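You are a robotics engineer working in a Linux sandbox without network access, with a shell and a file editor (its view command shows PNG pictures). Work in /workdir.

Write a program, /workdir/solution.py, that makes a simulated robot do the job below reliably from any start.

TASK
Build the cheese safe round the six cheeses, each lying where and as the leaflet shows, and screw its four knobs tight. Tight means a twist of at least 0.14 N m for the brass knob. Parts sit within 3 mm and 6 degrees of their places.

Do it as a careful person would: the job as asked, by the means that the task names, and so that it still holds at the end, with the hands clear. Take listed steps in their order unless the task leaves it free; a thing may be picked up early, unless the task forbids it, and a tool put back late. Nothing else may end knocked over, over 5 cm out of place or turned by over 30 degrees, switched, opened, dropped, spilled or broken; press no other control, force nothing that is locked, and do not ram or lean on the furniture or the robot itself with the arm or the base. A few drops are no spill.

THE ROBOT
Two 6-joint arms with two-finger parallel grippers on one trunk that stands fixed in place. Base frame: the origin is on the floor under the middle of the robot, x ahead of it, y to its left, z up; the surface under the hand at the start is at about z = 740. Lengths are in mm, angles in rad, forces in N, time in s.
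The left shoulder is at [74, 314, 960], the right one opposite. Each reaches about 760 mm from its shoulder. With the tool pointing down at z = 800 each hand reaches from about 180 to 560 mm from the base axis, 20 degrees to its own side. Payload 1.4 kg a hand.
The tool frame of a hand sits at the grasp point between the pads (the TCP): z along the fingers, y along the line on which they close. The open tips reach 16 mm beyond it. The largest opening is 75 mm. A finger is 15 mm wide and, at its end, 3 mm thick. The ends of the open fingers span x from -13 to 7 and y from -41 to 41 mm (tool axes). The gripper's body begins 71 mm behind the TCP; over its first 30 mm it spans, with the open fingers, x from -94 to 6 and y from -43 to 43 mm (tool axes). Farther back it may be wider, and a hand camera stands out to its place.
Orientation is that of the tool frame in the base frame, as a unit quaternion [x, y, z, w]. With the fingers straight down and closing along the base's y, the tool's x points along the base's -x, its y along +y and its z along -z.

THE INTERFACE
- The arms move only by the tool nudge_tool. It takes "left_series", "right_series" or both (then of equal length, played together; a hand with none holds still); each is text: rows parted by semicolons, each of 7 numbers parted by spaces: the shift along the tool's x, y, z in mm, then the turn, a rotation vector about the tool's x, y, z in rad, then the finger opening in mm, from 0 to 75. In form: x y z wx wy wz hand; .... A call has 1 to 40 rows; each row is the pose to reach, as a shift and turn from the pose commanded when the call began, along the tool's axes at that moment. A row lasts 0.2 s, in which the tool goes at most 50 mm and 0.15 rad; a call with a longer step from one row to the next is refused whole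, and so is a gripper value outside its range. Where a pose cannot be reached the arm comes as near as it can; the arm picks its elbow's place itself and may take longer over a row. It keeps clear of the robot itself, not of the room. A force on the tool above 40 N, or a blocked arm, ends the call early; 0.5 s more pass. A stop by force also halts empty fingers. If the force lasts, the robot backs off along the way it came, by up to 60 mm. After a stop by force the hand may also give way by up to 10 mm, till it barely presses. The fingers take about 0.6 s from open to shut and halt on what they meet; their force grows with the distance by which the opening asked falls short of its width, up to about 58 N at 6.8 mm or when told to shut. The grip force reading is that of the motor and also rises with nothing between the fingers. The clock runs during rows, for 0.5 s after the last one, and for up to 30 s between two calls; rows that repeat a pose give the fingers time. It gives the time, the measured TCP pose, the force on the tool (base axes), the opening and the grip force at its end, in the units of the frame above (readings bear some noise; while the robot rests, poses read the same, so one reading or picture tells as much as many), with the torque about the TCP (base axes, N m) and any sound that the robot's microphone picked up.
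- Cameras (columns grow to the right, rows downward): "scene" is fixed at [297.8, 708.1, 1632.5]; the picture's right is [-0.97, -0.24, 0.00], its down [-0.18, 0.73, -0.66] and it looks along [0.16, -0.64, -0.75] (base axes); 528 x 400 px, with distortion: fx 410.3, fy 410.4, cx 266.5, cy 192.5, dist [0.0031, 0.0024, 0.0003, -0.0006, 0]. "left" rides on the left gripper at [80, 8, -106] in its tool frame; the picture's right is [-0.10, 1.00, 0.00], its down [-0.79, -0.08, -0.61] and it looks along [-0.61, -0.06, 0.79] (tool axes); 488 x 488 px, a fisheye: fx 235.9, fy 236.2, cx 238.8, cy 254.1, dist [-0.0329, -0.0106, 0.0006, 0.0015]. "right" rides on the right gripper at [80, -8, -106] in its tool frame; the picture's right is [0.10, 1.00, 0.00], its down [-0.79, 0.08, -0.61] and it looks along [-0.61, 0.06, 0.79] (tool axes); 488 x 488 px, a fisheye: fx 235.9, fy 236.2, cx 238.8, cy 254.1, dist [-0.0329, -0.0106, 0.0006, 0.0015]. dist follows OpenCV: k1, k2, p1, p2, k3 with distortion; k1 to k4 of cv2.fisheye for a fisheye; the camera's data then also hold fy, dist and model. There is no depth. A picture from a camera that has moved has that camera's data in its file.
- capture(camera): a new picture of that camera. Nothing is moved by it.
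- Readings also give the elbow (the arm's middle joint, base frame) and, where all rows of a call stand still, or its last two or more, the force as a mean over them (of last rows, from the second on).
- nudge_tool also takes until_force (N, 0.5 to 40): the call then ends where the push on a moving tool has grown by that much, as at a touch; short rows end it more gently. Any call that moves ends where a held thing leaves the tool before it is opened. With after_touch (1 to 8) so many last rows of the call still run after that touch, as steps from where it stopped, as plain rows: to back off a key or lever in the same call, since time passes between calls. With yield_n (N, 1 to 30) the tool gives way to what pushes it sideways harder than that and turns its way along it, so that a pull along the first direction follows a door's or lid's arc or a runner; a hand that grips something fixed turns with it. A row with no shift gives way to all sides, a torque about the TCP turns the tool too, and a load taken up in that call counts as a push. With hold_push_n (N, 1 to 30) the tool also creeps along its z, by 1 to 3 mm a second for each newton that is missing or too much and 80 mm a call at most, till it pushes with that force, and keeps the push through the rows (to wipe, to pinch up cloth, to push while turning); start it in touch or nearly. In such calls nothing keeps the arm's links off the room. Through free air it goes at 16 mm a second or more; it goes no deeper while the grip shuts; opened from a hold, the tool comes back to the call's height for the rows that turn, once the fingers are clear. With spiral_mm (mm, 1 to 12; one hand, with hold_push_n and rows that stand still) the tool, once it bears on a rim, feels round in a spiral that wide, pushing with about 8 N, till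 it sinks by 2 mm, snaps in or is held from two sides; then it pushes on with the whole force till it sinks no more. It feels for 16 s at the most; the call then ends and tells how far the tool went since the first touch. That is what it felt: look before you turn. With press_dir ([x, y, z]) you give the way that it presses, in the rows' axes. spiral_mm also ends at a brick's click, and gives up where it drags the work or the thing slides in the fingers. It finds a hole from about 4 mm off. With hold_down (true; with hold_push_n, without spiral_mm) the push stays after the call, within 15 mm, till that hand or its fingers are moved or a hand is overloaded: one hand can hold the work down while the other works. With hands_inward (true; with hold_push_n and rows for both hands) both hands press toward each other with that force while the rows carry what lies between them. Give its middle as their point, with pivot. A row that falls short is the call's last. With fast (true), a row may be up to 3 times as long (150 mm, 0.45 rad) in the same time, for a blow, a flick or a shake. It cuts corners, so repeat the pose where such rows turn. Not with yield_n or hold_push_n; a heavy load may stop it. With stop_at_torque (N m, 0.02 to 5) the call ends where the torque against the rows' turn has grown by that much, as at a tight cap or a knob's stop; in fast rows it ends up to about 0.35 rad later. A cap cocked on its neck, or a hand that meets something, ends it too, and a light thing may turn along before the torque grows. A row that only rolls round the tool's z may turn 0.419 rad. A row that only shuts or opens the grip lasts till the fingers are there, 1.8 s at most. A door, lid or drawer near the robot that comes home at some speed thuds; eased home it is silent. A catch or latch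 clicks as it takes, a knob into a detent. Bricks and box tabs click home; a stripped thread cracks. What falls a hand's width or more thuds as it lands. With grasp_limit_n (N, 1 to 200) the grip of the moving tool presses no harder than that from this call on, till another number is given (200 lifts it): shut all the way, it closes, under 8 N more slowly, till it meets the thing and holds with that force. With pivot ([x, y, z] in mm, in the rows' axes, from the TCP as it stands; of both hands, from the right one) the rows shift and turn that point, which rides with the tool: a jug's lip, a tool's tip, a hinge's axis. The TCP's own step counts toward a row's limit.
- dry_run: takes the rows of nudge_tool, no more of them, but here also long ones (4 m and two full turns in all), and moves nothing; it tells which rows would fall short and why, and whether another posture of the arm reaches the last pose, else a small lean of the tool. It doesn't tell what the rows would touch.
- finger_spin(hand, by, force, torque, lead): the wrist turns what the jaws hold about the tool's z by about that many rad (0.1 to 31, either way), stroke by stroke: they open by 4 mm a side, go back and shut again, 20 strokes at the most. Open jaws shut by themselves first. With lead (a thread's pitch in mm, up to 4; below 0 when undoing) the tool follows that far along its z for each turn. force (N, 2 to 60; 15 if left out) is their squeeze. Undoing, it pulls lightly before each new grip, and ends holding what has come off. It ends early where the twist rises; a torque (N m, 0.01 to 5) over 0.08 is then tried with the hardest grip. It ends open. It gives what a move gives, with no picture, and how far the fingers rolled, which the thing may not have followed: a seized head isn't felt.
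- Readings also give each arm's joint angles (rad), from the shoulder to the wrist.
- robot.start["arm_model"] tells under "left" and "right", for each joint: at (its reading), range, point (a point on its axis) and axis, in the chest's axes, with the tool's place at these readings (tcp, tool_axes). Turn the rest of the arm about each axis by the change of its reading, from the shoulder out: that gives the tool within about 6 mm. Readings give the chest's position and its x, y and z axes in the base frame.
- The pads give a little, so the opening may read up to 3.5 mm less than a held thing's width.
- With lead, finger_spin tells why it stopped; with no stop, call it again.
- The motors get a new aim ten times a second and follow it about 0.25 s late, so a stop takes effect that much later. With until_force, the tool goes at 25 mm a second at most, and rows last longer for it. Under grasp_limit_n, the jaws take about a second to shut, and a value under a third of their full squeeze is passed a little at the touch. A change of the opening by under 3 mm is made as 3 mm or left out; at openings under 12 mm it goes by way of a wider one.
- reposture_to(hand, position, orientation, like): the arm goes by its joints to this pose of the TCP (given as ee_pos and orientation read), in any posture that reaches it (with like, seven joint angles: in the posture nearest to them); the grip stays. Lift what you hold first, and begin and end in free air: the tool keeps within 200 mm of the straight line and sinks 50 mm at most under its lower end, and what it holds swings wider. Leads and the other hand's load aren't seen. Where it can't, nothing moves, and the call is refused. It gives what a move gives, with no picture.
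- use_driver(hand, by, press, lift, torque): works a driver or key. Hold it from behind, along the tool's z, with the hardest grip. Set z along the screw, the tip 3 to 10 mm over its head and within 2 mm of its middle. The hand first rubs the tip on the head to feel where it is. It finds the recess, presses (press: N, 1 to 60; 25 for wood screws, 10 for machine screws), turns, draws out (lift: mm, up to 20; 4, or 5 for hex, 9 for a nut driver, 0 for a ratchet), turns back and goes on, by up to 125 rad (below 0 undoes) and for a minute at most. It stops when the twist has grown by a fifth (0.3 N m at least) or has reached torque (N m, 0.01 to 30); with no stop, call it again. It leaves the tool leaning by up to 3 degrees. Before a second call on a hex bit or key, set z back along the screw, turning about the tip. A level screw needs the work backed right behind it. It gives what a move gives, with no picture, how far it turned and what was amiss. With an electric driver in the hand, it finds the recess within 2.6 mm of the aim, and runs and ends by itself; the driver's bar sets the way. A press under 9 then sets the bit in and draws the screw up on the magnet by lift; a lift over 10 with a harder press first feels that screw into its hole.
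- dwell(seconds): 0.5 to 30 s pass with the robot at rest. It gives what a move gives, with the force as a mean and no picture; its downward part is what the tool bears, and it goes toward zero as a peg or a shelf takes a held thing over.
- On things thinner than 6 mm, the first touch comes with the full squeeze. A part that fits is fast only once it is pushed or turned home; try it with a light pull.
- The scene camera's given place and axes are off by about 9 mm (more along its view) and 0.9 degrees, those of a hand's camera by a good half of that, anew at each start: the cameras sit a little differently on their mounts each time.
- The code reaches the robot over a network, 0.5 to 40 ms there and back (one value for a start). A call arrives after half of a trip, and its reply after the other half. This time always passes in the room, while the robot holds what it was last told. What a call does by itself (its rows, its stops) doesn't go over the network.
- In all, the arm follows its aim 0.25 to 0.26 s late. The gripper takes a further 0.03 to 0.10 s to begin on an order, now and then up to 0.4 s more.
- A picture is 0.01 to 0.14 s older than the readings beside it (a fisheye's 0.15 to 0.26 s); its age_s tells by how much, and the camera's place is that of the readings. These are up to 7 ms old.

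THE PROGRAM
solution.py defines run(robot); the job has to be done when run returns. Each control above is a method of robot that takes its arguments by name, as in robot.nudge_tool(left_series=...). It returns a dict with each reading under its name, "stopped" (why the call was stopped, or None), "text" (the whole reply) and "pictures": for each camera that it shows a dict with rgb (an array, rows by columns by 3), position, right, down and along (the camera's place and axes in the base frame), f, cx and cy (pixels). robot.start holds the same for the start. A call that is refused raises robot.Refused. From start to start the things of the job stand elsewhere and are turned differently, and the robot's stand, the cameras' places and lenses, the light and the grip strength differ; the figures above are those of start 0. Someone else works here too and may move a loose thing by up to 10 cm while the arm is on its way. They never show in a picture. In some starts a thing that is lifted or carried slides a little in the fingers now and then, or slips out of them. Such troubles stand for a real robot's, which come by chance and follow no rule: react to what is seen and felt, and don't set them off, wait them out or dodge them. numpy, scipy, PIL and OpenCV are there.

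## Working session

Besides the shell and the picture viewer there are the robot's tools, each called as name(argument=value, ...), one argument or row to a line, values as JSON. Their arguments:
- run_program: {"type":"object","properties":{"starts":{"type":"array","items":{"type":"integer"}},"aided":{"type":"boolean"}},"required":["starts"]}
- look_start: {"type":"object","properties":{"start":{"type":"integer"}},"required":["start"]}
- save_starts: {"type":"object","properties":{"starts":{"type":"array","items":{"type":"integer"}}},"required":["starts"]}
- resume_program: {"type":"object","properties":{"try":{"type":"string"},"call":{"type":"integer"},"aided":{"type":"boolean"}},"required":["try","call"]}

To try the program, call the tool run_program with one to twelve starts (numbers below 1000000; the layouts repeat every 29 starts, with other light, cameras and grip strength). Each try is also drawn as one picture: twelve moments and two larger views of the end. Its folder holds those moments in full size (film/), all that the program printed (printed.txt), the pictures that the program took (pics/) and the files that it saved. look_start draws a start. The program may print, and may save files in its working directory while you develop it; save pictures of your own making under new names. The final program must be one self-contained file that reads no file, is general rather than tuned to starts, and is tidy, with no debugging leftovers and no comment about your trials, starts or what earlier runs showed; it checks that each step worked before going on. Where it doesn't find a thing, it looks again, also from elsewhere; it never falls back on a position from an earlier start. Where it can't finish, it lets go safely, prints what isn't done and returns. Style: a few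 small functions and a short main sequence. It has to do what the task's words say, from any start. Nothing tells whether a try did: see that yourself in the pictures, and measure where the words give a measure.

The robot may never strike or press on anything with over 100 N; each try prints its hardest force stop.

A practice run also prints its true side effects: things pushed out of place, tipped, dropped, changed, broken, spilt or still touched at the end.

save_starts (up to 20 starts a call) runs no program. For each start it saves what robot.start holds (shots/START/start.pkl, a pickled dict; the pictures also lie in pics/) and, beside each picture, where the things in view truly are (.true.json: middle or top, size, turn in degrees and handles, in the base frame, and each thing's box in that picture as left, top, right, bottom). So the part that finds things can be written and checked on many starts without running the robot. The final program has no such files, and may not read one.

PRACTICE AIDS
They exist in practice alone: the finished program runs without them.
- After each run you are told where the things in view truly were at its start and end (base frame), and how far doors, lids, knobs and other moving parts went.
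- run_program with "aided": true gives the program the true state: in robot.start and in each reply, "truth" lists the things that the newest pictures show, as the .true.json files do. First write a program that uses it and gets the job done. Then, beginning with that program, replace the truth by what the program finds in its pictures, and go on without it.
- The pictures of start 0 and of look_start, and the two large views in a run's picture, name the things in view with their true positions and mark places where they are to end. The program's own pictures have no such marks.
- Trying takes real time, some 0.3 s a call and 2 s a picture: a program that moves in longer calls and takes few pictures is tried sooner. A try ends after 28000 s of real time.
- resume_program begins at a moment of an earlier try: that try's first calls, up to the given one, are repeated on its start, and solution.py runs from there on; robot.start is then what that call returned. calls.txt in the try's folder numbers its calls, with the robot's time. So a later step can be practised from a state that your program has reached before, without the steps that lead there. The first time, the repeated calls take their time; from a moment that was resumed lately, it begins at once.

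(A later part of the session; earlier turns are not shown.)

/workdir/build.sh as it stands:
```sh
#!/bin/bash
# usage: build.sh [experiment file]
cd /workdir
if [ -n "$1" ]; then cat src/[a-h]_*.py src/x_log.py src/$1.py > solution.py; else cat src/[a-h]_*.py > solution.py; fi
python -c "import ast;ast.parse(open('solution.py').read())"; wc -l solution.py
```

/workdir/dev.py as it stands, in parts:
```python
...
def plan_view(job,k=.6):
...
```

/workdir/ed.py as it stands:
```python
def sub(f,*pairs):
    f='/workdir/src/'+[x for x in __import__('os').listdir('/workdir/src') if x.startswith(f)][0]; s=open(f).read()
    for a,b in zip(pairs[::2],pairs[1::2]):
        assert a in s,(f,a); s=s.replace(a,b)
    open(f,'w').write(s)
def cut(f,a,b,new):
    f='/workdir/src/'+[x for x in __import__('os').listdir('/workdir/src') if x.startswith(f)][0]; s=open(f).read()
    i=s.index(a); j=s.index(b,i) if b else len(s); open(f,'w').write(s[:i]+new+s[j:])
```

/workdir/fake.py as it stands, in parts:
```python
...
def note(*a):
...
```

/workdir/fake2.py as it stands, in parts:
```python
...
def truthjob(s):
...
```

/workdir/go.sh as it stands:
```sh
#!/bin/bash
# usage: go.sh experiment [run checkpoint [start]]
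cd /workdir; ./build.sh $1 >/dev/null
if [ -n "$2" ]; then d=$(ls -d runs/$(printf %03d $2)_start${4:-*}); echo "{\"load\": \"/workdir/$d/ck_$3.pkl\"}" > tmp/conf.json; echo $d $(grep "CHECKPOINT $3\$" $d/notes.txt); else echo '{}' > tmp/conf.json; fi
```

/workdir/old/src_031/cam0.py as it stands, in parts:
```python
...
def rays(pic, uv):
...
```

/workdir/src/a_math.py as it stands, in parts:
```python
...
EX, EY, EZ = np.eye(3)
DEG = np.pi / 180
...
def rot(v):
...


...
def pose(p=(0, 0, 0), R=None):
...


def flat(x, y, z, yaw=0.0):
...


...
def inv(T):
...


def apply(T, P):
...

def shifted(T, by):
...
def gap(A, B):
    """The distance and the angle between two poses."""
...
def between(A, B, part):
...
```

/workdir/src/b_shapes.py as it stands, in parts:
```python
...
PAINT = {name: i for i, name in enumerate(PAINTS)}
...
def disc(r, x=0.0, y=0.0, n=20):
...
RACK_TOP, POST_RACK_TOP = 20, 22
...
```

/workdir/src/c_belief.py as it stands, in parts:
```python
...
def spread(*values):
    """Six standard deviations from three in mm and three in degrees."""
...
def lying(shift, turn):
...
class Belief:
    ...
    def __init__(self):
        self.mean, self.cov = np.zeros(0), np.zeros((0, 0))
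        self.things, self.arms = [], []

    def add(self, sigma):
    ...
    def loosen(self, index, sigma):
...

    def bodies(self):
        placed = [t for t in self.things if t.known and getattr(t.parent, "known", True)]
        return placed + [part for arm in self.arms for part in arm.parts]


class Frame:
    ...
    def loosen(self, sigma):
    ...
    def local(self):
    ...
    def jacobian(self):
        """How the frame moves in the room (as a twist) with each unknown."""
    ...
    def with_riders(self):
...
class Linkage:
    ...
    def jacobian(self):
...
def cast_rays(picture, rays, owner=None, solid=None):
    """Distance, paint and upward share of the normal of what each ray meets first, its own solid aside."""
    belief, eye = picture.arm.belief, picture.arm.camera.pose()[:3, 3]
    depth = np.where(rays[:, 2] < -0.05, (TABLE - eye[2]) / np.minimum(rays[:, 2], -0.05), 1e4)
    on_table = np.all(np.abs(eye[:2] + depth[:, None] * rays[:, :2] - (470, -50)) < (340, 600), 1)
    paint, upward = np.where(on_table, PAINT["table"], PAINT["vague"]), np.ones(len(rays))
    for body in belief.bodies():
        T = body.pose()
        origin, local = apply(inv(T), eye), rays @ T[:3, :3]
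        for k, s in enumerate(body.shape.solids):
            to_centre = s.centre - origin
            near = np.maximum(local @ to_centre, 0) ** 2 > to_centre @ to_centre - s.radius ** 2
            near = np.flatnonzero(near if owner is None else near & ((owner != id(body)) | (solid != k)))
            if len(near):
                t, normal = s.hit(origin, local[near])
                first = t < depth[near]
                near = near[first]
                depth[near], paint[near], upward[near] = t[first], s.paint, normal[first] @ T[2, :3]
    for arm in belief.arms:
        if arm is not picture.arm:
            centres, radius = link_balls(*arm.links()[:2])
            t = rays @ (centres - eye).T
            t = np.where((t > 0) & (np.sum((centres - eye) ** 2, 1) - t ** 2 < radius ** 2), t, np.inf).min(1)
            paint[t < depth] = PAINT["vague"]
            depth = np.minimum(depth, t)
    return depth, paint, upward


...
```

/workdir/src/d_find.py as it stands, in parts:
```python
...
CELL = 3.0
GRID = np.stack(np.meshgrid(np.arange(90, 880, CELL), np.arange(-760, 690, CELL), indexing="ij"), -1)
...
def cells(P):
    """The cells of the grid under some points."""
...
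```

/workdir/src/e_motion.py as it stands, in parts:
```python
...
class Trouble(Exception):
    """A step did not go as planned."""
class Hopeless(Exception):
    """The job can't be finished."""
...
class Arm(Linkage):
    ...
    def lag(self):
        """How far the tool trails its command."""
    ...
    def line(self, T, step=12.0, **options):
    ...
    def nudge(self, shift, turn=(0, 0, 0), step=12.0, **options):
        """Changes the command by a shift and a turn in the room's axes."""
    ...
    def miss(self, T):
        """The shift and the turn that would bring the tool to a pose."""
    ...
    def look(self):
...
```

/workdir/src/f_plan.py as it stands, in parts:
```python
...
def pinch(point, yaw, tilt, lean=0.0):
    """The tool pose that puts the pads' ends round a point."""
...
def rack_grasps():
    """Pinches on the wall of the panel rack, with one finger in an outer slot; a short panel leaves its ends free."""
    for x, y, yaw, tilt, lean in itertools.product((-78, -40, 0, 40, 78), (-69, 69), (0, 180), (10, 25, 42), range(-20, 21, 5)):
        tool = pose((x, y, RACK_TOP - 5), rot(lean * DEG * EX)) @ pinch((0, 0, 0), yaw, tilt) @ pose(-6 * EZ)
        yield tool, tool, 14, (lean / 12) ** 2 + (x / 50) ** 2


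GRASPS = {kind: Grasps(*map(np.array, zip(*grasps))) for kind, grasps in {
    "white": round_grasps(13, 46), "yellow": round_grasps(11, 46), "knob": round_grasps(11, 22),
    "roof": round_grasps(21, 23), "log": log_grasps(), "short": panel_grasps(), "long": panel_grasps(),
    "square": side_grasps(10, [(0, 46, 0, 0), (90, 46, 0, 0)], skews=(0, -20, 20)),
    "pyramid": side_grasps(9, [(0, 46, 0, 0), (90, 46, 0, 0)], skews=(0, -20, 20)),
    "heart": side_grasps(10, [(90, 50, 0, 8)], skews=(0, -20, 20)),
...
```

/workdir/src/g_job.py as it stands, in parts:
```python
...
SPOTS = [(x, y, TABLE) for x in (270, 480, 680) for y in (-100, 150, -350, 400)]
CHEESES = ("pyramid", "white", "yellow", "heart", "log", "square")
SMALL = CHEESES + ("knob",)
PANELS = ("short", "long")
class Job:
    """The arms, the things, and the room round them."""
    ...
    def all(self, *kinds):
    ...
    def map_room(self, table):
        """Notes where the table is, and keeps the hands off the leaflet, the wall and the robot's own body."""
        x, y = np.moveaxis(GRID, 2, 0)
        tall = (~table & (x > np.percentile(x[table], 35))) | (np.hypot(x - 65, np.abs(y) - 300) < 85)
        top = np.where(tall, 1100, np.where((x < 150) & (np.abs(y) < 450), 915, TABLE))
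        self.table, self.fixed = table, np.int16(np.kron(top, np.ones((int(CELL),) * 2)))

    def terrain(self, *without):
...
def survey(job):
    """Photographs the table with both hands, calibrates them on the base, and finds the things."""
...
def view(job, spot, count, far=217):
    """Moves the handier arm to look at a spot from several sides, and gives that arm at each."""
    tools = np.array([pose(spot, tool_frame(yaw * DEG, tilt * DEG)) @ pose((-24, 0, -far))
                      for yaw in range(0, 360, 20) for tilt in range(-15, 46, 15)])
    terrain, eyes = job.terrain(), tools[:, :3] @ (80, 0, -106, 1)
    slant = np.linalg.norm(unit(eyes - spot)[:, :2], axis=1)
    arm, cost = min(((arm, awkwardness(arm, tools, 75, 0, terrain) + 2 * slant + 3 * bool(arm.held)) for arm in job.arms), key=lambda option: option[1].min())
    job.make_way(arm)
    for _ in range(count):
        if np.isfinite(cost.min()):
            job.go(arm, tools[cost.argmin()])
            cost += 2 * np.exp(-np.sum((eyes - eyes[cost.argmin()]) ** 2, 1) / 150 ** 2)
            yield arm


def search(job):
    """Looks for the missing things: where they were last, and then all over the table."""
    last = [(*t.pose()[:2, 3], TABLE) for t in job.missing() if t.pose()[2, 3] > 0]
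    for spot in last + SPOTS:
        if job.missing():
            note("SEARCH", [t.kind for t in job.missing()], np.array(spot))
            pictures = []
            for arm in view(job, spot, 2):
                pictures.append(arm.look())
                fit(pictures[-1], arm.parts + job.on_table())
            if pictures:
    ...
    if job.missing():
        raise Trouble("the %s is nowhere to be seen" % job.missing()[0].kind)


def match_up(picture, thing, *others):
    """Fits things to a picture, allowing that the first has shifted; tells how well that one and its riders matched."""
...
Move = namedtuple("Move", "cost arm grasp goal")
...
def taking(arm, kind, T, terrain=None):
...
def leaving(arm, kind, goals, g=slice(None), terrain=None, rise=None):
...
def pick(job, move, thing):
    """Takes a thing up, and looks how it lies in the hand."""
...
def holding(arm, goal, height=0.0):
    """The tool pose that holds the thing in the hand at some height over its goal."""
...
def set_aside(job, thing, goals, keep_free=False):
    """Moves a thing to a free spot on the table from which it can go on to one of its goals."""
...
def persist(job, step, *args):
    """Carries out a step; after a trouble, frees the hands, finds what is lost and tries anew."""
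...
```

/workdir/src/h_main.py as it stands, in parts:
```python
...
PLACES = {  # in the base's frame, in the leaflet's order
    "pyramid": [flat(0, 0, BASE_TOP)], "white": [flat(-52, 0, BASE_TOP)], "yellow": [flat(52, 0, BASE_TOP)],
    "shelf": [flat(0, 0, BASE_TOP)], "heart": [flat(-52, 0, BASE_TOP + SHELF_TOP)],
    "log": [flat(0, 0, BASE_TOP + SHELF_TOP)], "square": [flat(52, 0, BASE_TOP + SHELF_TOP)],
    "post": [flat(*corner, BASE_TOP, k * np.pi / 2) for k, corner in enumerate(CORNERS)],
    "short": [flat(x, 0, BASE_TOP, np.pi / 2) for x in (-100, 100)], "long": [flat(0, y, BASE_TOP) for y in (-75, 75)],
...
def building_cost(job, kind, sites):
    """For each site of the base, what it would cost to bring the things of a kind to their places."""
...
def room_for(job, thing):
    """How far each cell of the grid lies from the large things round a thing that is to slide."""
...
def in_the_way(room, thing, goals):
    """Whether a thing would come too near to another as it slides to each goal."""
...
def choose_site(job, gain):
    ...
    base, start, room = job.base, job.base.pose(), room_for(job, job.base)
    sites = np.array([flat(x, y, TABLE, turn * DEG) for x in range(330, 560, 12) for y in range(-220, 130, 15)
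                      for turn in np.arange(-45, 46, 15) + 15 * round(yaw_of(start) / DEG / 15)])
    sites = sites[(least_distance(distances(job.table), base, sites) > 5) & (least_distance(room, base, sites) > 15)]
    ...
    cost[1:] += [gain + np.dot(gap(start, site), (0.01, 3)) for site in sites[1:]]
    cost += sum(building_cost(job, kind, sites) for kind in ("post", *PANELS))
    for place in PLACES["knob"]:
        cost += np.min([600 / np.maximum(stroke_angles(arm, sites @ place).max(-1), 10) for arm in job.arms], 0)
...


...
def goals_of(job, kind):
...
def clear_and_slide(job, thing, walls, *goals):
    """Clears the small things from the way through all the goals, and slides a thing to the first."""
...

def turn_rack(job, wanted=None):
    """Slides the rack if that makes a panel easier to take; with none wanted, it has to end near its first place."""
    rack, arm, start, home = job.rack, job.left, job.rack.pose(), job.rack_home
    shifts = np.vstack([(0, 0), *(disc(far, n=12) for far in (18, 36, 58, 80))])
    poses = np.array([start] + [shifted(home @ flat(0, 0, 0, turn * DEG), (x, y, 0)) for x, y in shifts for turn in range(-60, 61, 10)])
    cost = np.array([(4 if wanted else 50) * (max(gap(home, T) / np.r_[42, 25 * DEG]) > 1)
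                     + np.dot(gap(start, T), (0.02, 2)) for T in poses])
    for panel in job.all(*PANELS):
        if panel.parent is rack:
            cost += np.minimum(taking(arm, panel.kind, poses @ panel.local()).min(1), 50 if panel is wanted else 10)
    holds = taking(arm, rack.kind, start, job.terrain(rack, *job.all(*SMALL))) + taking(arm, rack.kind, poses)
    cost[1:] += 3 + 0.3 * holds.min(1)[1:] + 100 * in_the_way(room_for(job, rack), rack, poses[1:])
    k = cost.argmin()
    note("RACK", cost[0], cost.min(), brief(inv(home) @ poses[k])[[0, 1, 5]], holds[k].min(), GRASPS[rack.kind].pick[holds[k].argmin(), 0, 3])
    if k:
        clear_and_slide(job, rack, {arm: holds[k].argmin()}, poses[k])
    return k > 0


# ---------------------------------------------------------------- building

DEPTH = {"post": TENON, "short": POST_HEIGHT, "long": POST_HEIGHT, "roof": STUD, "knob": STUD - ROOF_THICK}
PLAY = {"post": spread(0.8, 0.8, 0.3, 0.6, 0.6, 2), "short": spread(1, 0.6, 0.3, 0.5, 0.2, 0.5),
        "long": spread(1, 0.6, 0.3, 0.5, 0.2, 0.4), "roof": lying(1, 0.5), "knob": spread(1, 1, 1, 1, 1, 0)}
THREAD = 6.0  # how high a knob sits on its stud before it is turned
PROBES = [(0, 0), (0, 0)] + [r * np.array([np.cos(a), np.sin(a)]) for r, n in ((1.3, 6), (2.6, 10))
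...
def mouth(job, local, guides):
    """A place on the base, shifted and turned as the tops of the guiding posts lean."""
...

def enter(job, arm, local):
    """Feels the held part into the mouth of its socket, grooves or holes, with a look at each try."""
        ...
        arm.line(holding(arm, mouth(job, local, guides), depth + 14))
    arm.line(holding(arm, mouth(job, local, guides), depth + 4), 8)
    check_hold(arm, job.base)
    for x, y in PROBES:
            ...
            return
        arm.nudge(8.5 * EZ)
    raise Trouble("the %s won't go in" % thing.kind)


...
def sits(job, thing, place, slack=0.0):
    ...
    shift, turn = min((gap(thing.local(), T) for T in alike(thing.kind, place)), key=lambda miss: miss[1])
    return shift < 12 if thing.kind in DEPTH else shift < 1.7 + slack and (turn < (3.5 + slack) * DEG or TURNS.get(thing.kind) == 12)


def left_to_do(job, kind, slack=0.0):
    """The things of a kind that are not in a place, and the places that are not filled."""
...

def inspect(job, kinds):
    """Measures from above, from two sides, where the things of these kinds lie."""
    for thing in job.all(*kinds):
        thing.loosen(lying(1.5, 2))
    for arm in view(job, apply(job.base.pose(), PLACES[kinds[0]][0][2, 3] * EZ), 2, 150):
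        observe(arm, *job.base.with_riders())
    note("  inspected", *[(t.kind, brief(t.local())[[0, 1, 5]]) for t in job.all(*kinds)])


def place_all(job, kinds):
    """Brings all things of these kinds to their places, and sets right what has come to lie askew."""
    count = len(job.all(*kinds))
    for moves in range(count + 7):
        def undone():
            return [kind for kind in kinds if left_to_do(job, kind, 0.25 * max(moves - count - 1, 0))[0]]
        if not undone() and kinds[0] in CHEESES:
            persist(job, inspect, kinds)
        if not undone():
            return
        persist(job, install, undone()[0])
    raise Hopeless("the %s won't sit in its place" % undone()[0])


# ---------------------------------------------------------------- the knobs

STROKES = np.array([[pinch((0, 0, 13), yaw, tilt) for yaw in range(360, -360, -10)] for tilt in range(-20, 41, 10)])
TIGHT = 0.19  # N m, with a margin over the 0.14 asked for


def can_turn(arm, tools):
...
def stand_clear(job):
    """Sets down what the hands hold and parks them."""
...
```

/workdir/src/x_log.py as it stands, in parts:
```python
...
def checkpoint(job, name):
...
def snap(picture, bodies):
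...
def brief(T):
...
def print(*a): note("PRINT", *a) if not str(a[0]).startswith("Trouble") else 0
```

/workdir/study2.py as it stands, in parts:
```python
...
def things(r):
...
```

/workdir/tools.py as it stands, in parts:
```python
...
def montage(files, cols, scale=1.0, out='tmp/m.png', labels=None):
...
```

```bash
cd /workdir && export OMP_NUM_THREADS=1 && python - <<'EOF'
from ed import *
cut('h_','def turn_rack(','# ---------------------------------------------------------------- building','''def turn_rack(job, wanted=None):
    """Slides the rack if a panel is hard to take, or, with none wanted, back near its first place; tells if it did."""
    rack, start = job.rack, job.rack.pose()
    if wanted and taking(job.left, wanted.kind, wanted.pose()).min() < 4:
        return False
    shifts = np.vstack([(0, 0), *(disc(far, n=12) for far in (16, 34, 56, 80))])
    poses = np.array([start] + [shifted(job.rack_home @ flat(0, 0, 0, turn * DEG), (x, y, 0))
                                for x, y in shifts for turn in range(-60, 61, 10)])
    astray = np.array([max(gap(job.rack_home, T) / np.r_[42, 25 * DEG]) for T in poses])
    cost = (4 * (astray > 1) if wanted else 50 * (astray > 1) + 3 * astray) + [np.dot(gap(start, T), (0.02, 2)) for T in poses]
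    for panel in job.all(*PANELS):
        if panel.parent is rack:
            cost += np.minimum(taking(job.left, panel.kind, poses @ panel.local()).min(1), 50 if panel is wanted else 5)
    terrain = job.terrain(rack, *job.all(*SMALL))
    holds = np.stack([taking(arm, rack.kind, start, terrain) + taking(arm, rack.kind, poses) for arm in job.arms], 1)
    cost[1:] += 3 + 0.3 * holds.min((1, 2))[1:] + 100 * in_the_way(room_for(job, rack), rack, poses[1:])
    k = cost.argmin()
    side, g = np.unravel_index(holds[k].argmin(), holds[k].shape)
    note("RACK", cost[0], cost.min(), brief(inv(job.rack_home) @ poses[k])[[0, 1, 5]].round(), holds[k].min(), "LR"[side], round(GRASPS[rack.kind].pick[g, 0, 3]), round(np.arcsin(GRASPS[rack.kind].pick[g, 2, 1]) / DEG))
    if k:
        clear_and_slide(job, rack, {job.arms[side]: g}, poses[k])
    return k > 0


''')
EOF
(python fake2.py h0 > tmp/f0.txt 2>&1 &  python fake2.py h1 > tmp/f1.txt 2>&1; wait); sort -n tmp/f0.txt tmp/f1.txt | cut -c1-200
```

```text
0 ok 29 s R[29. 50. 60.] 8.3 L -89 5 | s2.6 | s4.3 | l3.1 | l3.5 | R[0. 0. 0.] 1.4 L -11 5 END [0. 0.]
1 ok 17 s R[-37. -73. 40.] 9.2 L -89 10 | s4.5 | s1.9 | l2.2 | l2.9 | R[0. 0. 0.] 1.6 L -7 5 END [0. 0.]
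2 ok 9 s s4.7 | s2.0 | l2.3 | l3.8 END [0. 0.]
3 ok 35 s R[ 10. -33. 20.] 10.4 R 89 -10 | s3.1 | s8.8 | R[-16. 4. 60.] 1.8 L -11 0 | l3.4 | l4.0 | R[0. 0. 0.] 3.6 L -7 10 END [0. 0.]
4 ok 15 s s1.9 | s7.3 | l3.4 | l2.3 END [0. 0.]
5 ok 39 s s3.1 | R[-15. -31. -20.] 2.5 L 3 -10 | s3.7 | l2.7 | l4.7 END [35. 20.]
6 FAILED 61 s TROUBLE the short is out of reach END [0. 0.]
7 ok 30 s s7.2 | R[-24. -78. 40.] 3.1 L -11 10 | s4.5 | l2.3 | l2.8 | R[0. 0. 0.] 1.7 L -11 5 END [0. 0.]
8 ok 15 s s3.5 | s2.4 | l3.4 | R[ 4. -16. 20.] 0.9 L -3 0 | l3.2 END [16. 20.]
9 ok 18 s R[-69. -45. 40.] 8.7 L -89 5 | s2.5 | s5.6 | s1.5 | l3.4 | l7.1 | l2.8 | R[0. 0. 0.] 1.8 L -11 5 END [0. 0.]
10 ok 22 s s3.2 | s3.3 | R[35. 1. 20.] 0.9 L -7 0 | l7.8 | l4.8 | l4.2 END [35. 20.]
11 ok 24 s s2.5 | s2.1 | l3.1 | R[ 8. -14. 20.] 0.9 L -3 0 | l2.4 END [16. 20.]
12 ok 32 s s2.5 | s4.4 | R[ -1. -35. 20.] 0.9 L -11 0 | l6.6 | l1.7 | l4.3 END [35. 20.]
13 ok 23 s s2.1 | s5.5 | l3.9 | l5.6 END [0. 0.]
14 ok 24 s s4.0 | s2.0 | l4.4 | l2.7 END [0. 0.]
15 ok 13 s s2.0 | s7.1 | l3.1 | l4.1 END [0. 0.]
16 ok 24 s s1.8 | s4.2 | l2.2 | l3.1 END [0. 0.]
17 ok 13 s s3.1 | s2.4 | l4.5 | R[ 1. -16. 20.] 0.9 L -3 0 | l2.8 END [16. 20.]
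18 ok 32 s R[-69. -43. 50.] 12.0 L -89 15 | s5.5 | s1.6 | s2.6 | l3.1 | l3.6 | R[0. 0. 0.] 2.8 L -7 10 END [0. 0.]
19 ok 20 s s4.0 | s2.2 | l3.1 | R[ 2. -16. 20.] 0.8 L -7 0 | l4.0 END [16. 20.]
20 ok 28 s s3.4 | s5.9 | R[-15. -32. 20.] 1.1 L -11 0 | l3.3 | l7.7 | l2.0 END [35. 20.]
21 ok 26 s R[ 1. -82. -50.] 19.0 L 89 -20 | s7.3 | s2.1 | l2.3 | l4.1 | R[0. 0. 0.] 2.6 L 11 -10 END [0. 0.]
22 ok 20 s s2.0 | s4.0 | R[ -5. -34. 20.] 0.8 L -7 0 | l2.2 | l7.6 | l4.2 END [35. 20.]
23 ok 30 s R[ -2. -35. 20.] 7.9 L -89 5 | s2.3 | s6.0 | s2.1 | l3.9 | l9.4 | l2.5 END [35. 20.]
24 ok 25 s s2.7 | R[ 12. -11. 20.] 2.2 L -3 5 | s2.4 | l3.2 | l4.4 END [16. 20.]
25 ok 13 s s2.7 | s8.2 | s4.0 | R[-15. -32. -20.] 1.2 L 3 0 | l6.4 | l3.7 END [35. 20.]
26 ok 23 s s4.4 | s2.2 | l3.4 | R[ 0. 0. -20.] 0.8 L 7 0 | l6.4 END [ 0. 20.]
27 ok 15 s s2.5 | s9.2 | l5.2 | R[ -2. -35. 20.] 0.7 L -11 0 | l5.3 END [35. 20.]
28 ok 37 s s5.0 | R[-19. -29. -20.] 2.8 L 7 -10 | s3.1 | l3.8 | l5.1 END [35. 20.]
```

```bash
cd /workdir && export OMP_NUM_THREADS=1 && python - <<'EOF'
from ed import *
sub('f_','(10, 25, 42), range(-20, 21, 5))','(10, 25, 42, 52), range(-30, 31, 6))','(lean / 12) ** 2 + (x / 50) ** 2','(lean / 12) ** 2 + (x / 50) ** 2 + 3 * (tilt > 45)')
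EOF
cat > z.py <<'EOF'
from fake2 import *
ims=[]
for s in (6,21,3,18):
    job=truthjob(s); ims.append(plan_view(job,.45))
    for arm in job.arms:
        c=taking(arm,'panel rack',job.rack.pose(),job.terrain(job.rack,*job.all(*SMALL,'post'))); g=c.argmin(); P=GRASPS['panel rack'].pick[g]
        print(s,arm.hand,brief(job.rack.pose())[[0,1,5]],c.min(),np.isfinite(c).sum(),P[:3,3],np.arcsin(P[2,1])/DEG)
montage(ims,2)
for r,s in ((36,0),(36,23),(38,18),(38,3),(24,9)):
    job=ck(r,'survey',s); job.__dict__.setdefault("rack", job.things[4])
    for arm in job.arms: arm.blocked=[]
    print(s,[taking(arm,'panel rack',job.rack.pose(),job.terrain(job.rack,*job.all(*SMALL))).min() for arm in job.arms])
EOF
python z.py
```

```text
6 left [ 635.8  193.  -102. ] 13.323451612269137 3 [ 84.76 -76.25  27.56] -29.999999999999996
6 right [ 635.8  193.  -102. ] 6.926810954138426 4 [ 88.71 -71.47  26.63] -12.0
21 left [ 657.8  108.5 -121. ] 6.060389128876215 8 [ 88.71 -71.47  26.63] -12.0
21 right [ 657.8  108.5 -121. ] 5.057155947666963 10 [ 88.71 -69.    26.89] 0.0
3 left [ 652.   153.2 -106. ] 8.77518982886924 7 [ 88.71 -72.67  26.31] -18.0
3 right [ 652.   153.2 -106. ] 6.183938462077295 13 [ 88.71 -71.47  26.63] -12.0
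18 left [671. 231. -92.] 7.652122409508271 6 [-88.71 -72.67  26.31] 18.0
18 right [671. 231. -92.] inf 0 [-80.78 -61.12  28.65] -29.999999999999996
0 [np.float64(inf), np.float64(inf)]
23 [np.float64(5.036881349346341), np.float64(7.655288001167485)]
18 [np.float64(7.811659856985679), np.float64(inf)]
3 [np.float64(inf), np.float64(6.287607163355692)]
9 [np.float64(7.247270078735994), np.float64(5.390130088582357)]
```

View /workdir/tmp/m.png

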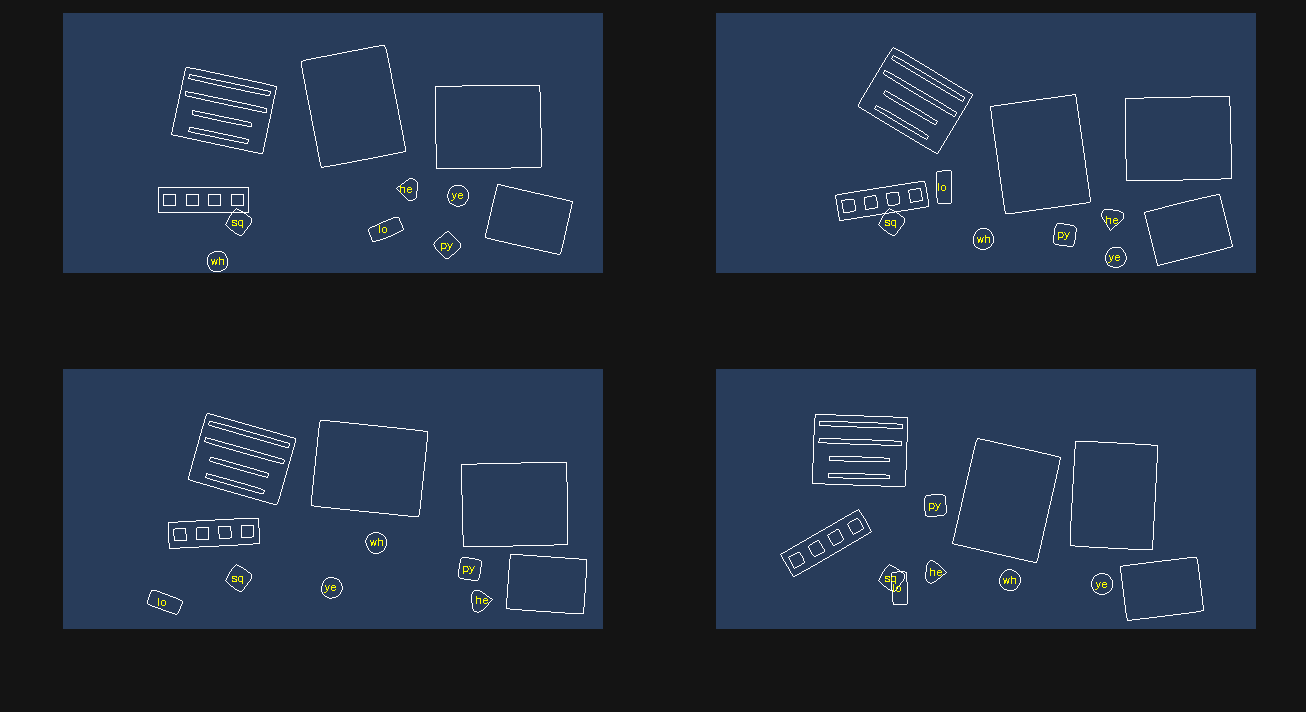

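```bash
cd /workdir && export OMP_NUM_THREADS=1 && (python fake2.py 6,0 > tmp/f0.txt 2>&1 &  python fake2.py 21,3 > tmp/f1.txt 2>&1; wait); sort -n tmp/f0.txt tmp/f1.txt | cut -c1-200; cat > src/x3.py <<'EOF'
def experiment(robot, job):
    job = Job(robot); survey(job); checkpoint(job, "survey")
    job.site = job.base.pose(); job.rack_home = job.rack.pose()
    for thing in job.all("short") + job.all("long"):
        turn_rack(job, thing) and turn_rack(job, thing)
        set_aside(job, thing, goals_of(job, thing.kind), np.linalg.norm(GRID - job.rack.pose()[:2, 3], axis=2) < 220)
    turn_rack(job) and turn_rack(job)
    stand_clear(job)
EOF
./go.sh x3
```

```text
0 ok 33 s R[29. 50. 60.] 8.3 L -89 6 | s2.6 | s4.3 | l3.1 | l3.5 | R[0. 0. 0.] 1.6 L -11 6 END [0. 0.]
3 ok 33 s R[-12. 11. -60.] 13.6 L 89 -18 | s2.6 | s4.7 | l3.3 | l3.8 | R[0. 0. 0.] 3.7 L 11 -12 END [0. 0.]
6 ok 31 s R[-11. -33. -60.] 22.1 L 85 -30 | s4.5 | s2.1 | l2.3 | l2.8 | R[0. 0. 0.] 1.8 L 7 -6 END [0. 0.]
21 ok 31 s R[ 1. -82. -50.] 17.4 L 89 -24 | s7.3 | s2.1 | l2.3 | l4.1 | R[0. 0. 0.] 2.7 L 11 -6 END [0. 0.]
```

run_program(
  starts=[18,23,3],
  aided=true,
)

```text
start 18: the program ran to its end; ended at 125 s after 53 calls; force stops 0; side effects: safe post is still touched; safe post is still touched; picture: runs/041_start18/film.png
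truly, at the start (base frame, mm): marble base middle [567.0, -95.0, 752.0], turned 167.0 degrees; grooved post middle [434.0, 371.0, 820.0], turned 120.0 degrees; grooved post middle [459.0, 328.0, 820.0], turned 120.0 degrees; grooved post middle [485.0, 285.0, 820.0], turned 120.0 degrees; grooved post middle [510.0, 241.0, 820.0], turned 120.0 degrees; short gauze panel middle [621.0, 233.0, 800.0], turned -92.0 degrees; short gauze panel middle [659.0, 232.0, 800.0], turned -92.0 degrees; long gauze panel middle [697.0, 230.0, 800.0], turned -92.0 degrees; long gauze panel middle [735.0, 229.0, 800.0], turned -92.0 degrees; slatted shelf middle [371.0, -440.0, 768.0], turned -83.0 degrees; wooden roof middle [578.0, -333.0, 758.0], turned 177.0 degrees; round white cheese middle [390.0, -102.0, 757.0], turned -95.0 degrees; pyramid cheese middle [556.0, 64.0, 759.0], turned 4.0 degrees; round yellow cheese middle [381.0, -307.0, 753.0], turned 8.0 degrees; heart cheese middle [408.0, 62.0, 752.0], turned -1.0 degrees; log cheese middle [372.0, 143.0, 754.0], turned -87.0 degrees
truly, at the end (base frame, mm): marble base middle [567.0, -95.0, 752.0], turned 167.0 degrees; grooved post middle [419.0, 335.0, 821.0], turned 130.0 degrees; grooved post middle [448.0, 294.0, 820.0], turned 124.0 degrees; grooved post middle [467.0, 246.0, 822.0], turned 124.0 degrees; grooved post middle [507.0, 207.0, 821.0], turned 126.0 degrees; short gauze panel middle [618.0, 217.0, 800.0], turned -48.0 degrees; short gauze panel middle [647.0, 242.0, 800.0], turned -48.0 degrees; long gauze panel middle [676.0, 267.0, 800.0], turned -48.0 degrees; long gauze panel middle [704.0, 293.0, 800.0], turned -48.0 degrees; slatted shelf middle [371.0, -440.0, 768.0], turned -83.0 degrees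; wooden roof middle [578.0, -333.0, 758.0], turned 177.0 degrees; round white cheese middle [390.0, -102.0, 757.0], turned -95.0 degrees; pyramid cheese middle [556.0, 64.0, 759.0], turned 4.0 degrees; round yellow cheese middle [381.0, -307.0, 753.0], turned 8.0 degrees; heart cheese middle [408.0, 62.0, 752.0], turned -1.0 degrees; log cheese middle [372.0, 143.0, 754.0], turned -87.0 degrees

start 23: the program ran to its end; ended at 279 s after 149 calls; force stops 0; side effects: none; picture: runs/041_start23/film.png
truly, at the start (base frame, mm): marble base middle [664.0, -109.0, 752.0], turned -97.0 degrees; grooved post middle [473.0, 201.0, 820.0], turned 92.0 degrees; grooved post middle [475.0, 151.0, 820.0], turned 92.0 degrees; grooved post middle [477.0, 101.0, 820.0], turned 92.0 degrees; grooved post middle [479.0, 51.0, 820.0], turned 92.0 degrees; short gauze panel middle [598.0, 170.0, 800.0], turned -86.0 degrees; short gauze panel middle [636.0, 173.0, 800.0], turned -86.0 degrees; long gauze panel middle [674.0, 175.0, 800.0], turned -86.0 degrees; long gauze panel middle [712.0, 178.0, 800.0], turned -86.0 degrees; slatted shelf middle [411.0, -531.0, 768.0], turned -93.0 degrees; wooden roof middle [627.0, -532.0, 758.0], turned -107.0 degrees; round white cheese middle [458.0, -209.0, 757.0], turned -129.0 degrees; pyramid cheese middle [518.0, -312.0, 759.0], turned 131.0 degrees; round yellow cheese middle [380.0, -32.0, 753.0], turned 33.0 degrees; heart cheese middle [374.0, -354.0, 752.0], turned 115.0 degrees; log cheese middle [482.0, -32.0, 754.0], turned -63.0 degrees
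truly, at the end (base frame, mm): marble base middle [664.0, -109.0, 752.0], turned -97.0 degrees; grooved post middle [473.0, 201.0, 820.0], turned 91.0 degrees; grooved post middle [475.0, 151.0, 820.0], turned 92.0 degrees; grooved post middle [477.0, 101.0, 820.0], turned 92.0 degrees; grooved post middle [479.0, 51.0, 820.0], turned 92.0 degrees; short gauze panel middle [472.0, -130.0, 794.0], turned -30.0 degrees; short gauze panel middle [451.0, -318.0, 794.0], turned -60.0 degrees; long gauze panel middle [492.0, 414.0, 794.0], turned 30.0 degrees; long gauze panel middle [675.0, 198.0, 800.0], turned -67.0 degrees; slatted shelf middle [411.0, -531.0, 768.0], turned -93.0 degrees; wooden roof middle [627.0, -532.0, 758.0], turned -107.0 degrees; round white cheese middle [458.0, -209.0, 757.0], turned -129.0 degrees; pyramid cheese middle [518.0, -312.0, 759.0], turned 131.0 degrees; round yellow cheese middle [380.0, -32.0, 753.0], turned 33.0 degrees; heart cheese middle [374.0, -354.0, 752.0], turned 115.0 degrees; log cheese middle [482.0, -32.0, 754.0], turned -63.0 degrees

start 3: the program ran to its end; ended at 121 s after 53 calls; force stops 0; side effects: safe post is still touched; picture: runs/041_start3/film.png
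truly, at the start (base frame, mm): marble base middle [638.0, -130.0, 752.0], turned -96.0 degrees; grooved post middle [490.0, 291.0, 820.0], turned 93.0 degrees; grooved post middle [493.0, 241.0, 820.0], turned 93.0 degrees; grooved post middle [496.0, 191.0, 820.0], turned 93.0 degrees; grooved post middle [499.0, 141.0, 820.0], turned 93.0 degrees; short gauze panel middle [604.0, 169.0, 800.0], turned -106.0 degrees; short gauze panel middle [641.0, 158.0, 800.0], turned -106.0 degrees; long gauze panel middle [677.0, 148.0, 800.0], turned -106.0 degrees; long gauze panel middle [714.0, 138.0, 800.0], turned -106.0 degrees; slatted shelf middle [381.0, -524.0, 768.0], turned -94.0 degrees; wooden roof middle [558.0, -453.0, 758.0], turned -89.0 degrees; round white cheese middle [473.0, -145.0, 757.0], turned -133.0 degrees; pyramid cheese middle [415.0, -353.0, 759.0], turned -98.0 degrees; round yellow cheese middle [373.0, -46.0, 753.0], turned 14.0 degrees; heart cheese middle [344.0, -380.0, 752.0], turned 5.0 degrees; log cheese middle [341.0, 325.0, 754.0], turned -20.0 degrees
truly, at the end (base frame, mm): marble base middle [638.0, -130.0, 752.0], turned -96.0 degrees; grooved post middle [485.0, 338.0, 820.0], turned 96.0 degrees; grooved post middle [490.0, 288.0, 820.0], turned 96.0 degrees; grooved post middle [496.0, 238.0, 820.0], turned 96.0 degrees; grooved post middle [501.0, 193.0, 821.0], turned 98.0 degrees; short gauze panel middle [640.0, 193.0, 800.0], turned -154.0 degrees; short gauze panel middle [657.0, 158.0, 800.0], turned -155.0 degrees; long gauze panel middle [673.0, 124.0, 800.0], turned -154.0 degrees; long gauze panel middle [690.0, 90.0, 800.0], turned -154.0 degrees; slatted shelf middle [381.0, -524.0, 768.0], turned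 -94.0 degrees; wooden roof middle [558.0, -453.0, 758.0], turned -89.0 degrees; round white cheese middle [473.0, -145.0, 757.0], turned -133.0 degrees; pyramid cheese middle [415.0, -353.0, 759.0], turned -98.0 degrees; round yellow cheese middle [373.0, -46.0, 753.0], turned 14.0 degrees; heart cheese middle [344.0, -380.0, 752.0], turned 5.0 degrees; log cheese middle [341.0, 325.0, 754.0], turned -20.0 degrees
```

```bash
cd /workdir; for s in 18 23 3; do echo == $s; grep -E "PICK|RACK|in socket|slid to|TROUB|Troub|Error|!!" runs/041_start$s/notes.txt | cut -c1-170 | head -20; done
```

```text
== 18
[  27    52] RACK 65.0 19.67 [-30. -18.  50.] 12.68 L -89 18
[  36    96]   in socket [0.8  0.29 0.46] [-0.  0.  0.] [ 1.17 -0.31 -1.18]
[  53   125]   slid to [660.1 258.3 740.1   0.    0.2 -46.9] [656.7 263.  740.1   0.    0.1 -41.7] [661.1 263.4 745.    0.5  -0.6 -41.9]
[  53   125] PICK short 7.28 left 54 tilt 40.0 w 8 [618.6 219.8] -> [ 321. -256.  740.   -0.   -0.  -90.]
    raise Trouble("no free path for the %s arm" % arm.hand)
<run_path>.Trouble: no free path for the left arm
== 23
[  27    49] PICK short 9.88 left 69 tilt 50.05 w 8 [593.7 172. ] -> [ 468. -130.  740.    0.    0.  -30.]
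[  47   110] RACK 60.0 11.56 [ -3. -35.  20.] 2.09 L -11 6
[  47   110] PICK knob 5.29 left 4 tilt 20.0 w 22.0 [538.5 254.2] -> [384.  80. 740.  -0.  -0. -90.]
[  68   148] PICK knob 5.89 left 6 tilt 40.0 w 22.0 [570.2 317.9] -> [ 384. -235.  740.    0.    0.  -60.]
[  95   198]   in socket [-0.25  0.99  1.05] [0. 0. 0.] [-0.09 -0.64 -1.39]
[ 107   216]   slid to [617.5 177.4 740.1   0.    0.  -66.7] [616.3 176.  740.   -0.   -0.  -65.6] [617.3 175.  739.7  -0.1  -0.4 -66.1]
[ 107   216] PICK short 11.98 left 73 tilt 60.0 w 8 [600.9 169.1] -> [ 447. -319.  740.    0.    0.  -60.]
[ 127   246] PICK long 56.74 left 63 tilt 50.0 w 8 [634.4 184.5] -> [489. 416. 740.   0.   0.  30.]
[ 149   279] RACK 4.18 4.18 [ -4. -34.  19.] 1.65 L -7 0
    raise Trouble("the %s is out of reach" % thing.kind)
<run_path>.Trouble: the long is out of reach
== 3
[  27    49] RACK 65.0 22.64 [ 12.  12. -50.] 16.14 R 91 0
[  36    94]   in socket [ 0.23 -0.19 -0.4 ] [-0.  0.  0.] [ 0.78  0.07 -1.84]
[  53   121]   slid to [ 662.2  142.5  740.    -0.    -0.1 -154.3] [ 660.1  141.4  740.1   -0.1   -0.  -155.4] [ 663.9  143.4  742.5    1.2   -0.1 -155.2]
    raise Trouble("the %s is out of reach" % thing.kind)
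<run_path>.Trouble: the short is out of reach
```

```bash
cd /workdir && export OMP_NUM_THREADS=1 && python - <<'EOF'
from ed import *
cut('h_','def turn_rack(','# ---------------------------------------------------------------- building','''def rack_places(job, wanted):
    """Poses for the rack, its present one first, and how ill each suits its panels and the table's tidiness."""
    rack, start = job.rack, job.rack.pose()
    shifts = np.vstack([(0, 0), *(disc(far, n=12) for far in (16, 34, 56, 80))])
    poses = np.array([start] + [shifted(job.rack_home @ flat(0, 0, 0, turn * DEG), (x, y, 0))
                                for x, y in shifts for turn in range(-60, 61, 10)])
    astray = np.array([max(gap(job.rack_home, T) / np.r_[42, 25 * DEG]) for T in poses])
    cost = 4.0 * (astray > 1) if wanted else 50 * (astray > 1) + 3 * astray
    cost[1:] += [3 + np.dot(gap(start, T), (0.02, 2)) for T in poses[1:]] + 100 * in_the_way(room_for(job, rack), rack, poses[1:])
    for panel in job.all(*PANELS):
        if panel.parent is rack:
            cost += np.minimum(taking(job.left, panel.kind, poses @ panel.local()).min(1), 50 if panel is wanted else 5)
    return poses, cost


def turn_rack(job, wanted=None):
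    """Slides the rack if a panel is hard to take, or, with none wanted, back near its first place; tells if it did."""
    if wanted and taking(job.left, wanted.kind, wanted.pose()).min() < 4:
        return False
    rack, (poses, cost) = job.rack, rack_places(job, wanted)
    panels, around = (job.terrain(*things, *job.all(*SMALL)) for things in ([rack], rack.with_riders()))
    entries, best = [taking(arm, rack.kind, poses[0], panels) for arm in job.arms], Move(cost[0], None, None, None)
    for k in np.argsort(cost):
        way = np.array([between(poses[0], poses[k], t) for t in (0.25, 0.5, 0.75, 1)])
        for arm, entry in zip(job.arms, entries):
            usable = np.flatnonzero(cost[k] + 0.3 * entry < best.cost)
            if len(usable):
                total = cost[k] + 0.3 * (entry[usable] + leaving(arm, rack.kind, way[:, None], usable, around, 15).max(0))
                best = min(best, Move(total.min(), arm, usable[total.argmin()], poses[k]), key=lambda move: move.cost)
    note("RACK", cost[0], best.cost, *([brief(inv(job.rack_home) @ best.goal)[[0, 1, 5]].round(), best.arm.hand[0], round(GRASPS[rack.kind].pick[best.grasp, 0, 3]), round(np.arcsin(GRASPS[rack.kind].pick[best.grasp, 2, 1]) / DEG)] if best.arm else []))
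    if best.arm:
        clear_and_slide(job, rack, {best.arm: best.grasp}, best.goal)
    return bool(best.arm)


''')
# site
sub('h_','''for x in range(330, 560, 12) for y in range(-220, 130, 15)
                      for turn in np.arange(-45, 46, 15)''','''for x in range(330, 560, 14) for y in range(-220, 130, 18)
                      for turn in np.arange(-90, 91, 15)''',
'''    cost += sum(building_cost(job, kind, sites) for kind in ("post", *PANELS))
''','''    short = shifted(sites, 8 * EX * (np.arange(len(sites)) > 0)[:, None])  # a pull may end a little short
    cost += sum(np.maximum(building_cost(job, kind, sites), building_cost(job, kind, short)) for kind in PANELS)
    cost += building_cost(job, "post", sites)
''')
# inspect
sub('g_','+ 2 * slant + 3 * bool(arm.held))','+ 2 * np.abs(slant - 0.5) + 3 * bool(arm.held))')
cut('h_','def inspect(','# ---------------------------------------------------------------- the knobs','''def inspect(job, kinds):
    """Measures from two sides where the things of these kinds lie."""
    things = job.all(*kinds)
    for thing in things:
        thing.loosen(lying(0.6, 1))
    for arm in view(job, apply(job.base.pose(), PLACES[kinds[0]][0][2, 3] * EZ), 2, 150):
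        picture = arm.look()
        match_up(picture, *[t for t in job.base.with_riders() if t not in things], *arm.parts)
        for thing in things:
            match_up(picture, thing)
        snap(picture, job.base.with_riders())
    note("  inspected", *[(t.kind, brief(t.local())[[0, 1, 5]]) for t in job.all(*kinds)])


def place_all(job, kinds):
    """Brings all things of these kinds to their places, and sets right what has come to lie askew."""
    def undone():
        return [kind for kind in kinds if left_to_do(job, kind, slack)[0]]
    for slack in [0] * len(job.all(*kinds)) + [0, 0.2, 0.4, 0.6, 0.8, 0.8, 0.8, 1]:
        if not undone() and kinds[0] in CHEESES:
            persist(job, inspect, kinds)
        if not undone():
            return
        if slack < 1:
            persist(job, install, undone()[0])
    raise Hopeless("the %s won't sit in its place" % undone()[0])


''')
sub('h_','shift < 1.7 + slack','shift < 2 + slack')
# knob
sub('c_','''    def bodies(self):''','''    def learn(self, slope, surprise, sigma):
        """Takes in one measurement that grows with the unknowns by `slope`."""
        gain = self.cov @ slope / (slope @ self.cov @ slope + sigma ** 2)
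        self.mean, self.cov = self.mean + gain * surprise, self.cov - np.outer(gain, slope @ self.cov)

    def bodies(self):''')
sub('h_','''def enter(job, arm, local):''','''def feel_stud(job, knob, top):
    """Learns from a knob's resting on its stud how far from the camera it is held, which pictures tell poorly."""
    knob.loosen(spread(0.3, 0, 1.5, 0, 0, 0))
    foot = knob.pose()[:3, 3]
    job.belief.learn(np.r_[EZ, np.cross(foot, EZ)] @ (knob.jacobian() - job.base.jacobian()), top - foot[2], 0.25)


def enter(job, arm, local):''','''            return
        arm.nudge(8.5 * EZ)''','''            return
        if thing.kind == "knob" and lag[2] < -4.5:
            feel_stud(job, thing, (job.base.pose() @ local)[2, 3] + depth)
        arm.nudge(8.5 * EZ)''','''    arm.line(holding(arm, mouth(job, local, guides), depth + 4), 8)
''','''    arm.nudge(*arm.miss(holding(arm, mouth(job, local, guides), depth + 4)), step=8)
''')
# table map in cast_rays
sub('c_','''    on_table = np.all(np.abs(eye[:2] + depth[:, None] * rays[:, :2] - (470, -50)) < (340, 600), 1)
    paint, upward = np.where(on_table, PAINT''','''    on_table = belief.table[cells(eye + depth[:, None] * rays)]
    paint, upward = np.where(on_table, PAINT''','''        self.things, self.arms = [], []
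''','''        self.things, self.arms, self.table = [], [], np.all(np.abs(GRID - (470, -50)) < (340, 600), 2)
''')
sub('g_','''        self.table, self.fixed = table, np.int16(np.kron(top, np.ones((int(CELL),) * 2)))
''','''        self.table = self.belief.table = table
        self.fixed = np.int16(np.kron(top, np.ones((int(CELL),) * 2)))
''')
sub('x2','''    job.site = job.base.pose()
''','''    job.site = job.base.pose(); job.__dict__.setdefault("rack_home", job.rack.pose())
''')
EOF
(python fake2.py h0 > tmp/f0.txt 2>&1 &  python fake2.py h1 > tmp/f1.txt 2>&1; wait); sort -n tmp/f0.txt tmp/f1.txt | cut -c1-160
```

```text
0 ok 45 s R[29. 50. 60.] l -89 6 | s2.5 | s3.6 | l3.4 | l7.7 | l2.0 | R[0. 0. 0.] l -11 6 END [0. 0.]
1 ok 16 s R[-26. -51. 60.] l -89 12 | s1.8 | s3.6 | l2.1 | l2.7 | R[0. 0. 0.] l -7 6 END [0. 0.]
2 ok 15 s s4.7 | s2.0 | l2.2 | l3.8 END [0. 0.]
3 ok 42 s R[-16. 4. 60.] l -85 30 | s2.5 | s3.9 | l3.4 | l4.0 | R[0. 0. 0.] l -7 12 END [0. 0.]
4 ok 24 s s1.9 | s4.8 | l3.3 | l2.2 END [0. 0.]
5 ok 61 s s3.0 | R[-15. -31. -20.] l 3 -6 | s2.4 | l2.8 | l4.7 END [35. 20.]
6 ok 34 s R[-11. -33. 60.] l -85 30 | s1.9 | s3.7 | l2.3 | l2.8 | R[0. 0. 0.] l -7 6 END [0. 0.]
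7 ok 40 s s7.2 | R[-24. -78. 40.] l -51 6 | s4.2 | l2.3 | l2.8 | R[0. 0. 0.] l -11 6 END [0. 0.]
8 ok 17 s s3.5 | s2.3 | l3.3 | R[ 4. -16. 20.] l -3 0 | l3.0 END [16. 20.]
9 ok 19 s R[-14. -9. 60.] l -89 6 | s2.7 | s5.9 | s1.6 | l3.4 | l6.8 | l2.5 | R[0. 0. 0.] l -11 6 END [0. 0.]
10 ok 27 s s3.4 | s3.2 | R[16. 0. 20.] l -7 0 | l3.0 | l4.4 END [16. 20.]
11 ok 37 s s2.5 | s2.1 | l3.1 | R[ 8. -14. 20.] l -3 0 | l2.4 END [16. 20.]
12 ok 39 s s2.3 | s5.2 | R[ -1. -35. 20.] l -11 0 | l8.0 | l2.0 | l3.1 END [35. 20.]
13 ok 27 s s2.1 | s3.8 | l3.6 | l5.6 END [0. 0.]
14 ok 37 s s4.0 | s2.0 | l3.7 | l2.6 END [0. 0.]
15 ok 19 s s2.0 | s4.7 | l3.1 | l4.1 END [0. 0.]
16 ok 37 s s1.8 | s2.6 | l2.2 | l3.0 END [0. 0.]
17 ok 15 s s3.2 | s2.4 | l4.5 | R[ 1. -16. 20.] l -3 0 | l2.7 END [16. 20.]
18 ok 38 s R[-14. 8. 60.] l -89 18 | s2.7 | s3.3 | l3.3 | l3.8 | R[0. 0. 0.] l -11 12 END [0. 0.]
19 ok 26 s s4.6 | s2.2 | l3.2 | R[ 2. -16. 20.] l -7 0 | l5.7 | l1.5 END [16. 20.]
20 ok 44 s s3.4 | s5.9 | R[-15. -32. 20.] l -11 0 | l3.3 | l7.7 | l2.0 END [35. 20.]
21 ok 39 s R[ 1. -82. -50.] l 89 -30 | s8.9 | s2.1 | l2.3 | l4.1 | R[0. 0. 0.] l 7 -12 END [0. 0.]
22 ok 26 s s2.0 | s4.0 | R[ -5. -34. 20.] l -11 0 | l2.2 | l8.5 | l4.8 END [35. 20.]
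23 ok 38 s R[ -2. -35. 20.] l -89 0 | s2.4 | s5.9 | s1.7 | l3.9 | l9.4 | l2.6 END [35. 20.]
24 ok 41 s s2.7 | R[ 12. -11. 20.] l -7 6 | s2.5 | l3.2 | l4.4 END [16. 20.]
25 ok 9 s s5.2 | s3.9 | R[-15. -32. -20.] l 3 0 | l2.8 | l3.4 END [35. 20.]
26 ok 36 s s1.9 | s5.2 | l3.4 | R[ 0. 0. -20.] l 3 0 | l3.1 END [ 0. 20.]
27 ok 18 s s2.5 | s7.3 | s2.7 | l5.2 | R[ -2. -35. 20.] l -11 0 | l4.6 END [35. 20.]
28 ok 57 s s5.0 | R[-19. -29. -20.] l 11 -12 | s3.1 | l3.8 | l5.1 END [35. 20.]
```

```bash
cd /workdir && export OMP_NUM_THREADS=1 && python - <<'EOF'
from ed import *
sub('f_','''    for x, y, yaw, tilt, lean in itertools.product((-78, -40, 0, 40, 78), (-69, 69), (0, 180), (10, 25, 42, 52), range(-30, 31, 6)):
        tool = pose((x, y, RACK_TOP - 5), rot(lean * DEG * EX)) @ pinch((0, 0, 0), yaw, tilt) @ pose(-6 * EZ)
''','''    for x, side, yaw, tilt, lean in itertools.product((-78, -40, 0, 40, 78), (-1, 1), (0, 180), (10, 25, 42, 52), range(-30, 31, 6)):
        tips = pose((x, side * (70.5 - abs(lean) / 12), RACK_TOP - 5), rot(lean * DEG * EX))
        tool = tips @ pinch((0, 0, 0), yaw, tilt) @ pose(-6 * EZ)
''')
sub('g_','for spot in last + SPOTS:','for spot in last + SPOTS + last:','raise Trouble("the %s is nowhere to be seen"','raise Hopeless("the %s is nowhere to be seen"')
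EOF
(python fake.py 36 0,10 > tmp/f0.txt 2>&1 &  python fake.py 38 3,18 > tmp/f1.txt 2>&1; wait); cat tmp/f0.txt tmp/f1.txt | cut -c1-600; ./go.sh x2
```

```text
Traceback (most recent call last):
  File "/workdir/src/e_motion.py", line 145, in look
    data = self.robot.capture(camera=self.hand)["pictures"][self.hand]
           ^^^^^^^^^^^^^^^^^^
AttributeError: type object 'R' has no attribute 'capture'
Traceback (most recent call last):
  File "/workdir/src/e_motion.py", line 145, in look
    data = self.robot.capture(camera=self.hand)["pictures"][self.hand]
           ^^^^^^^^^^^^^^^^^^
AttributeError: type object 'R' has no attribute 'capture'
```

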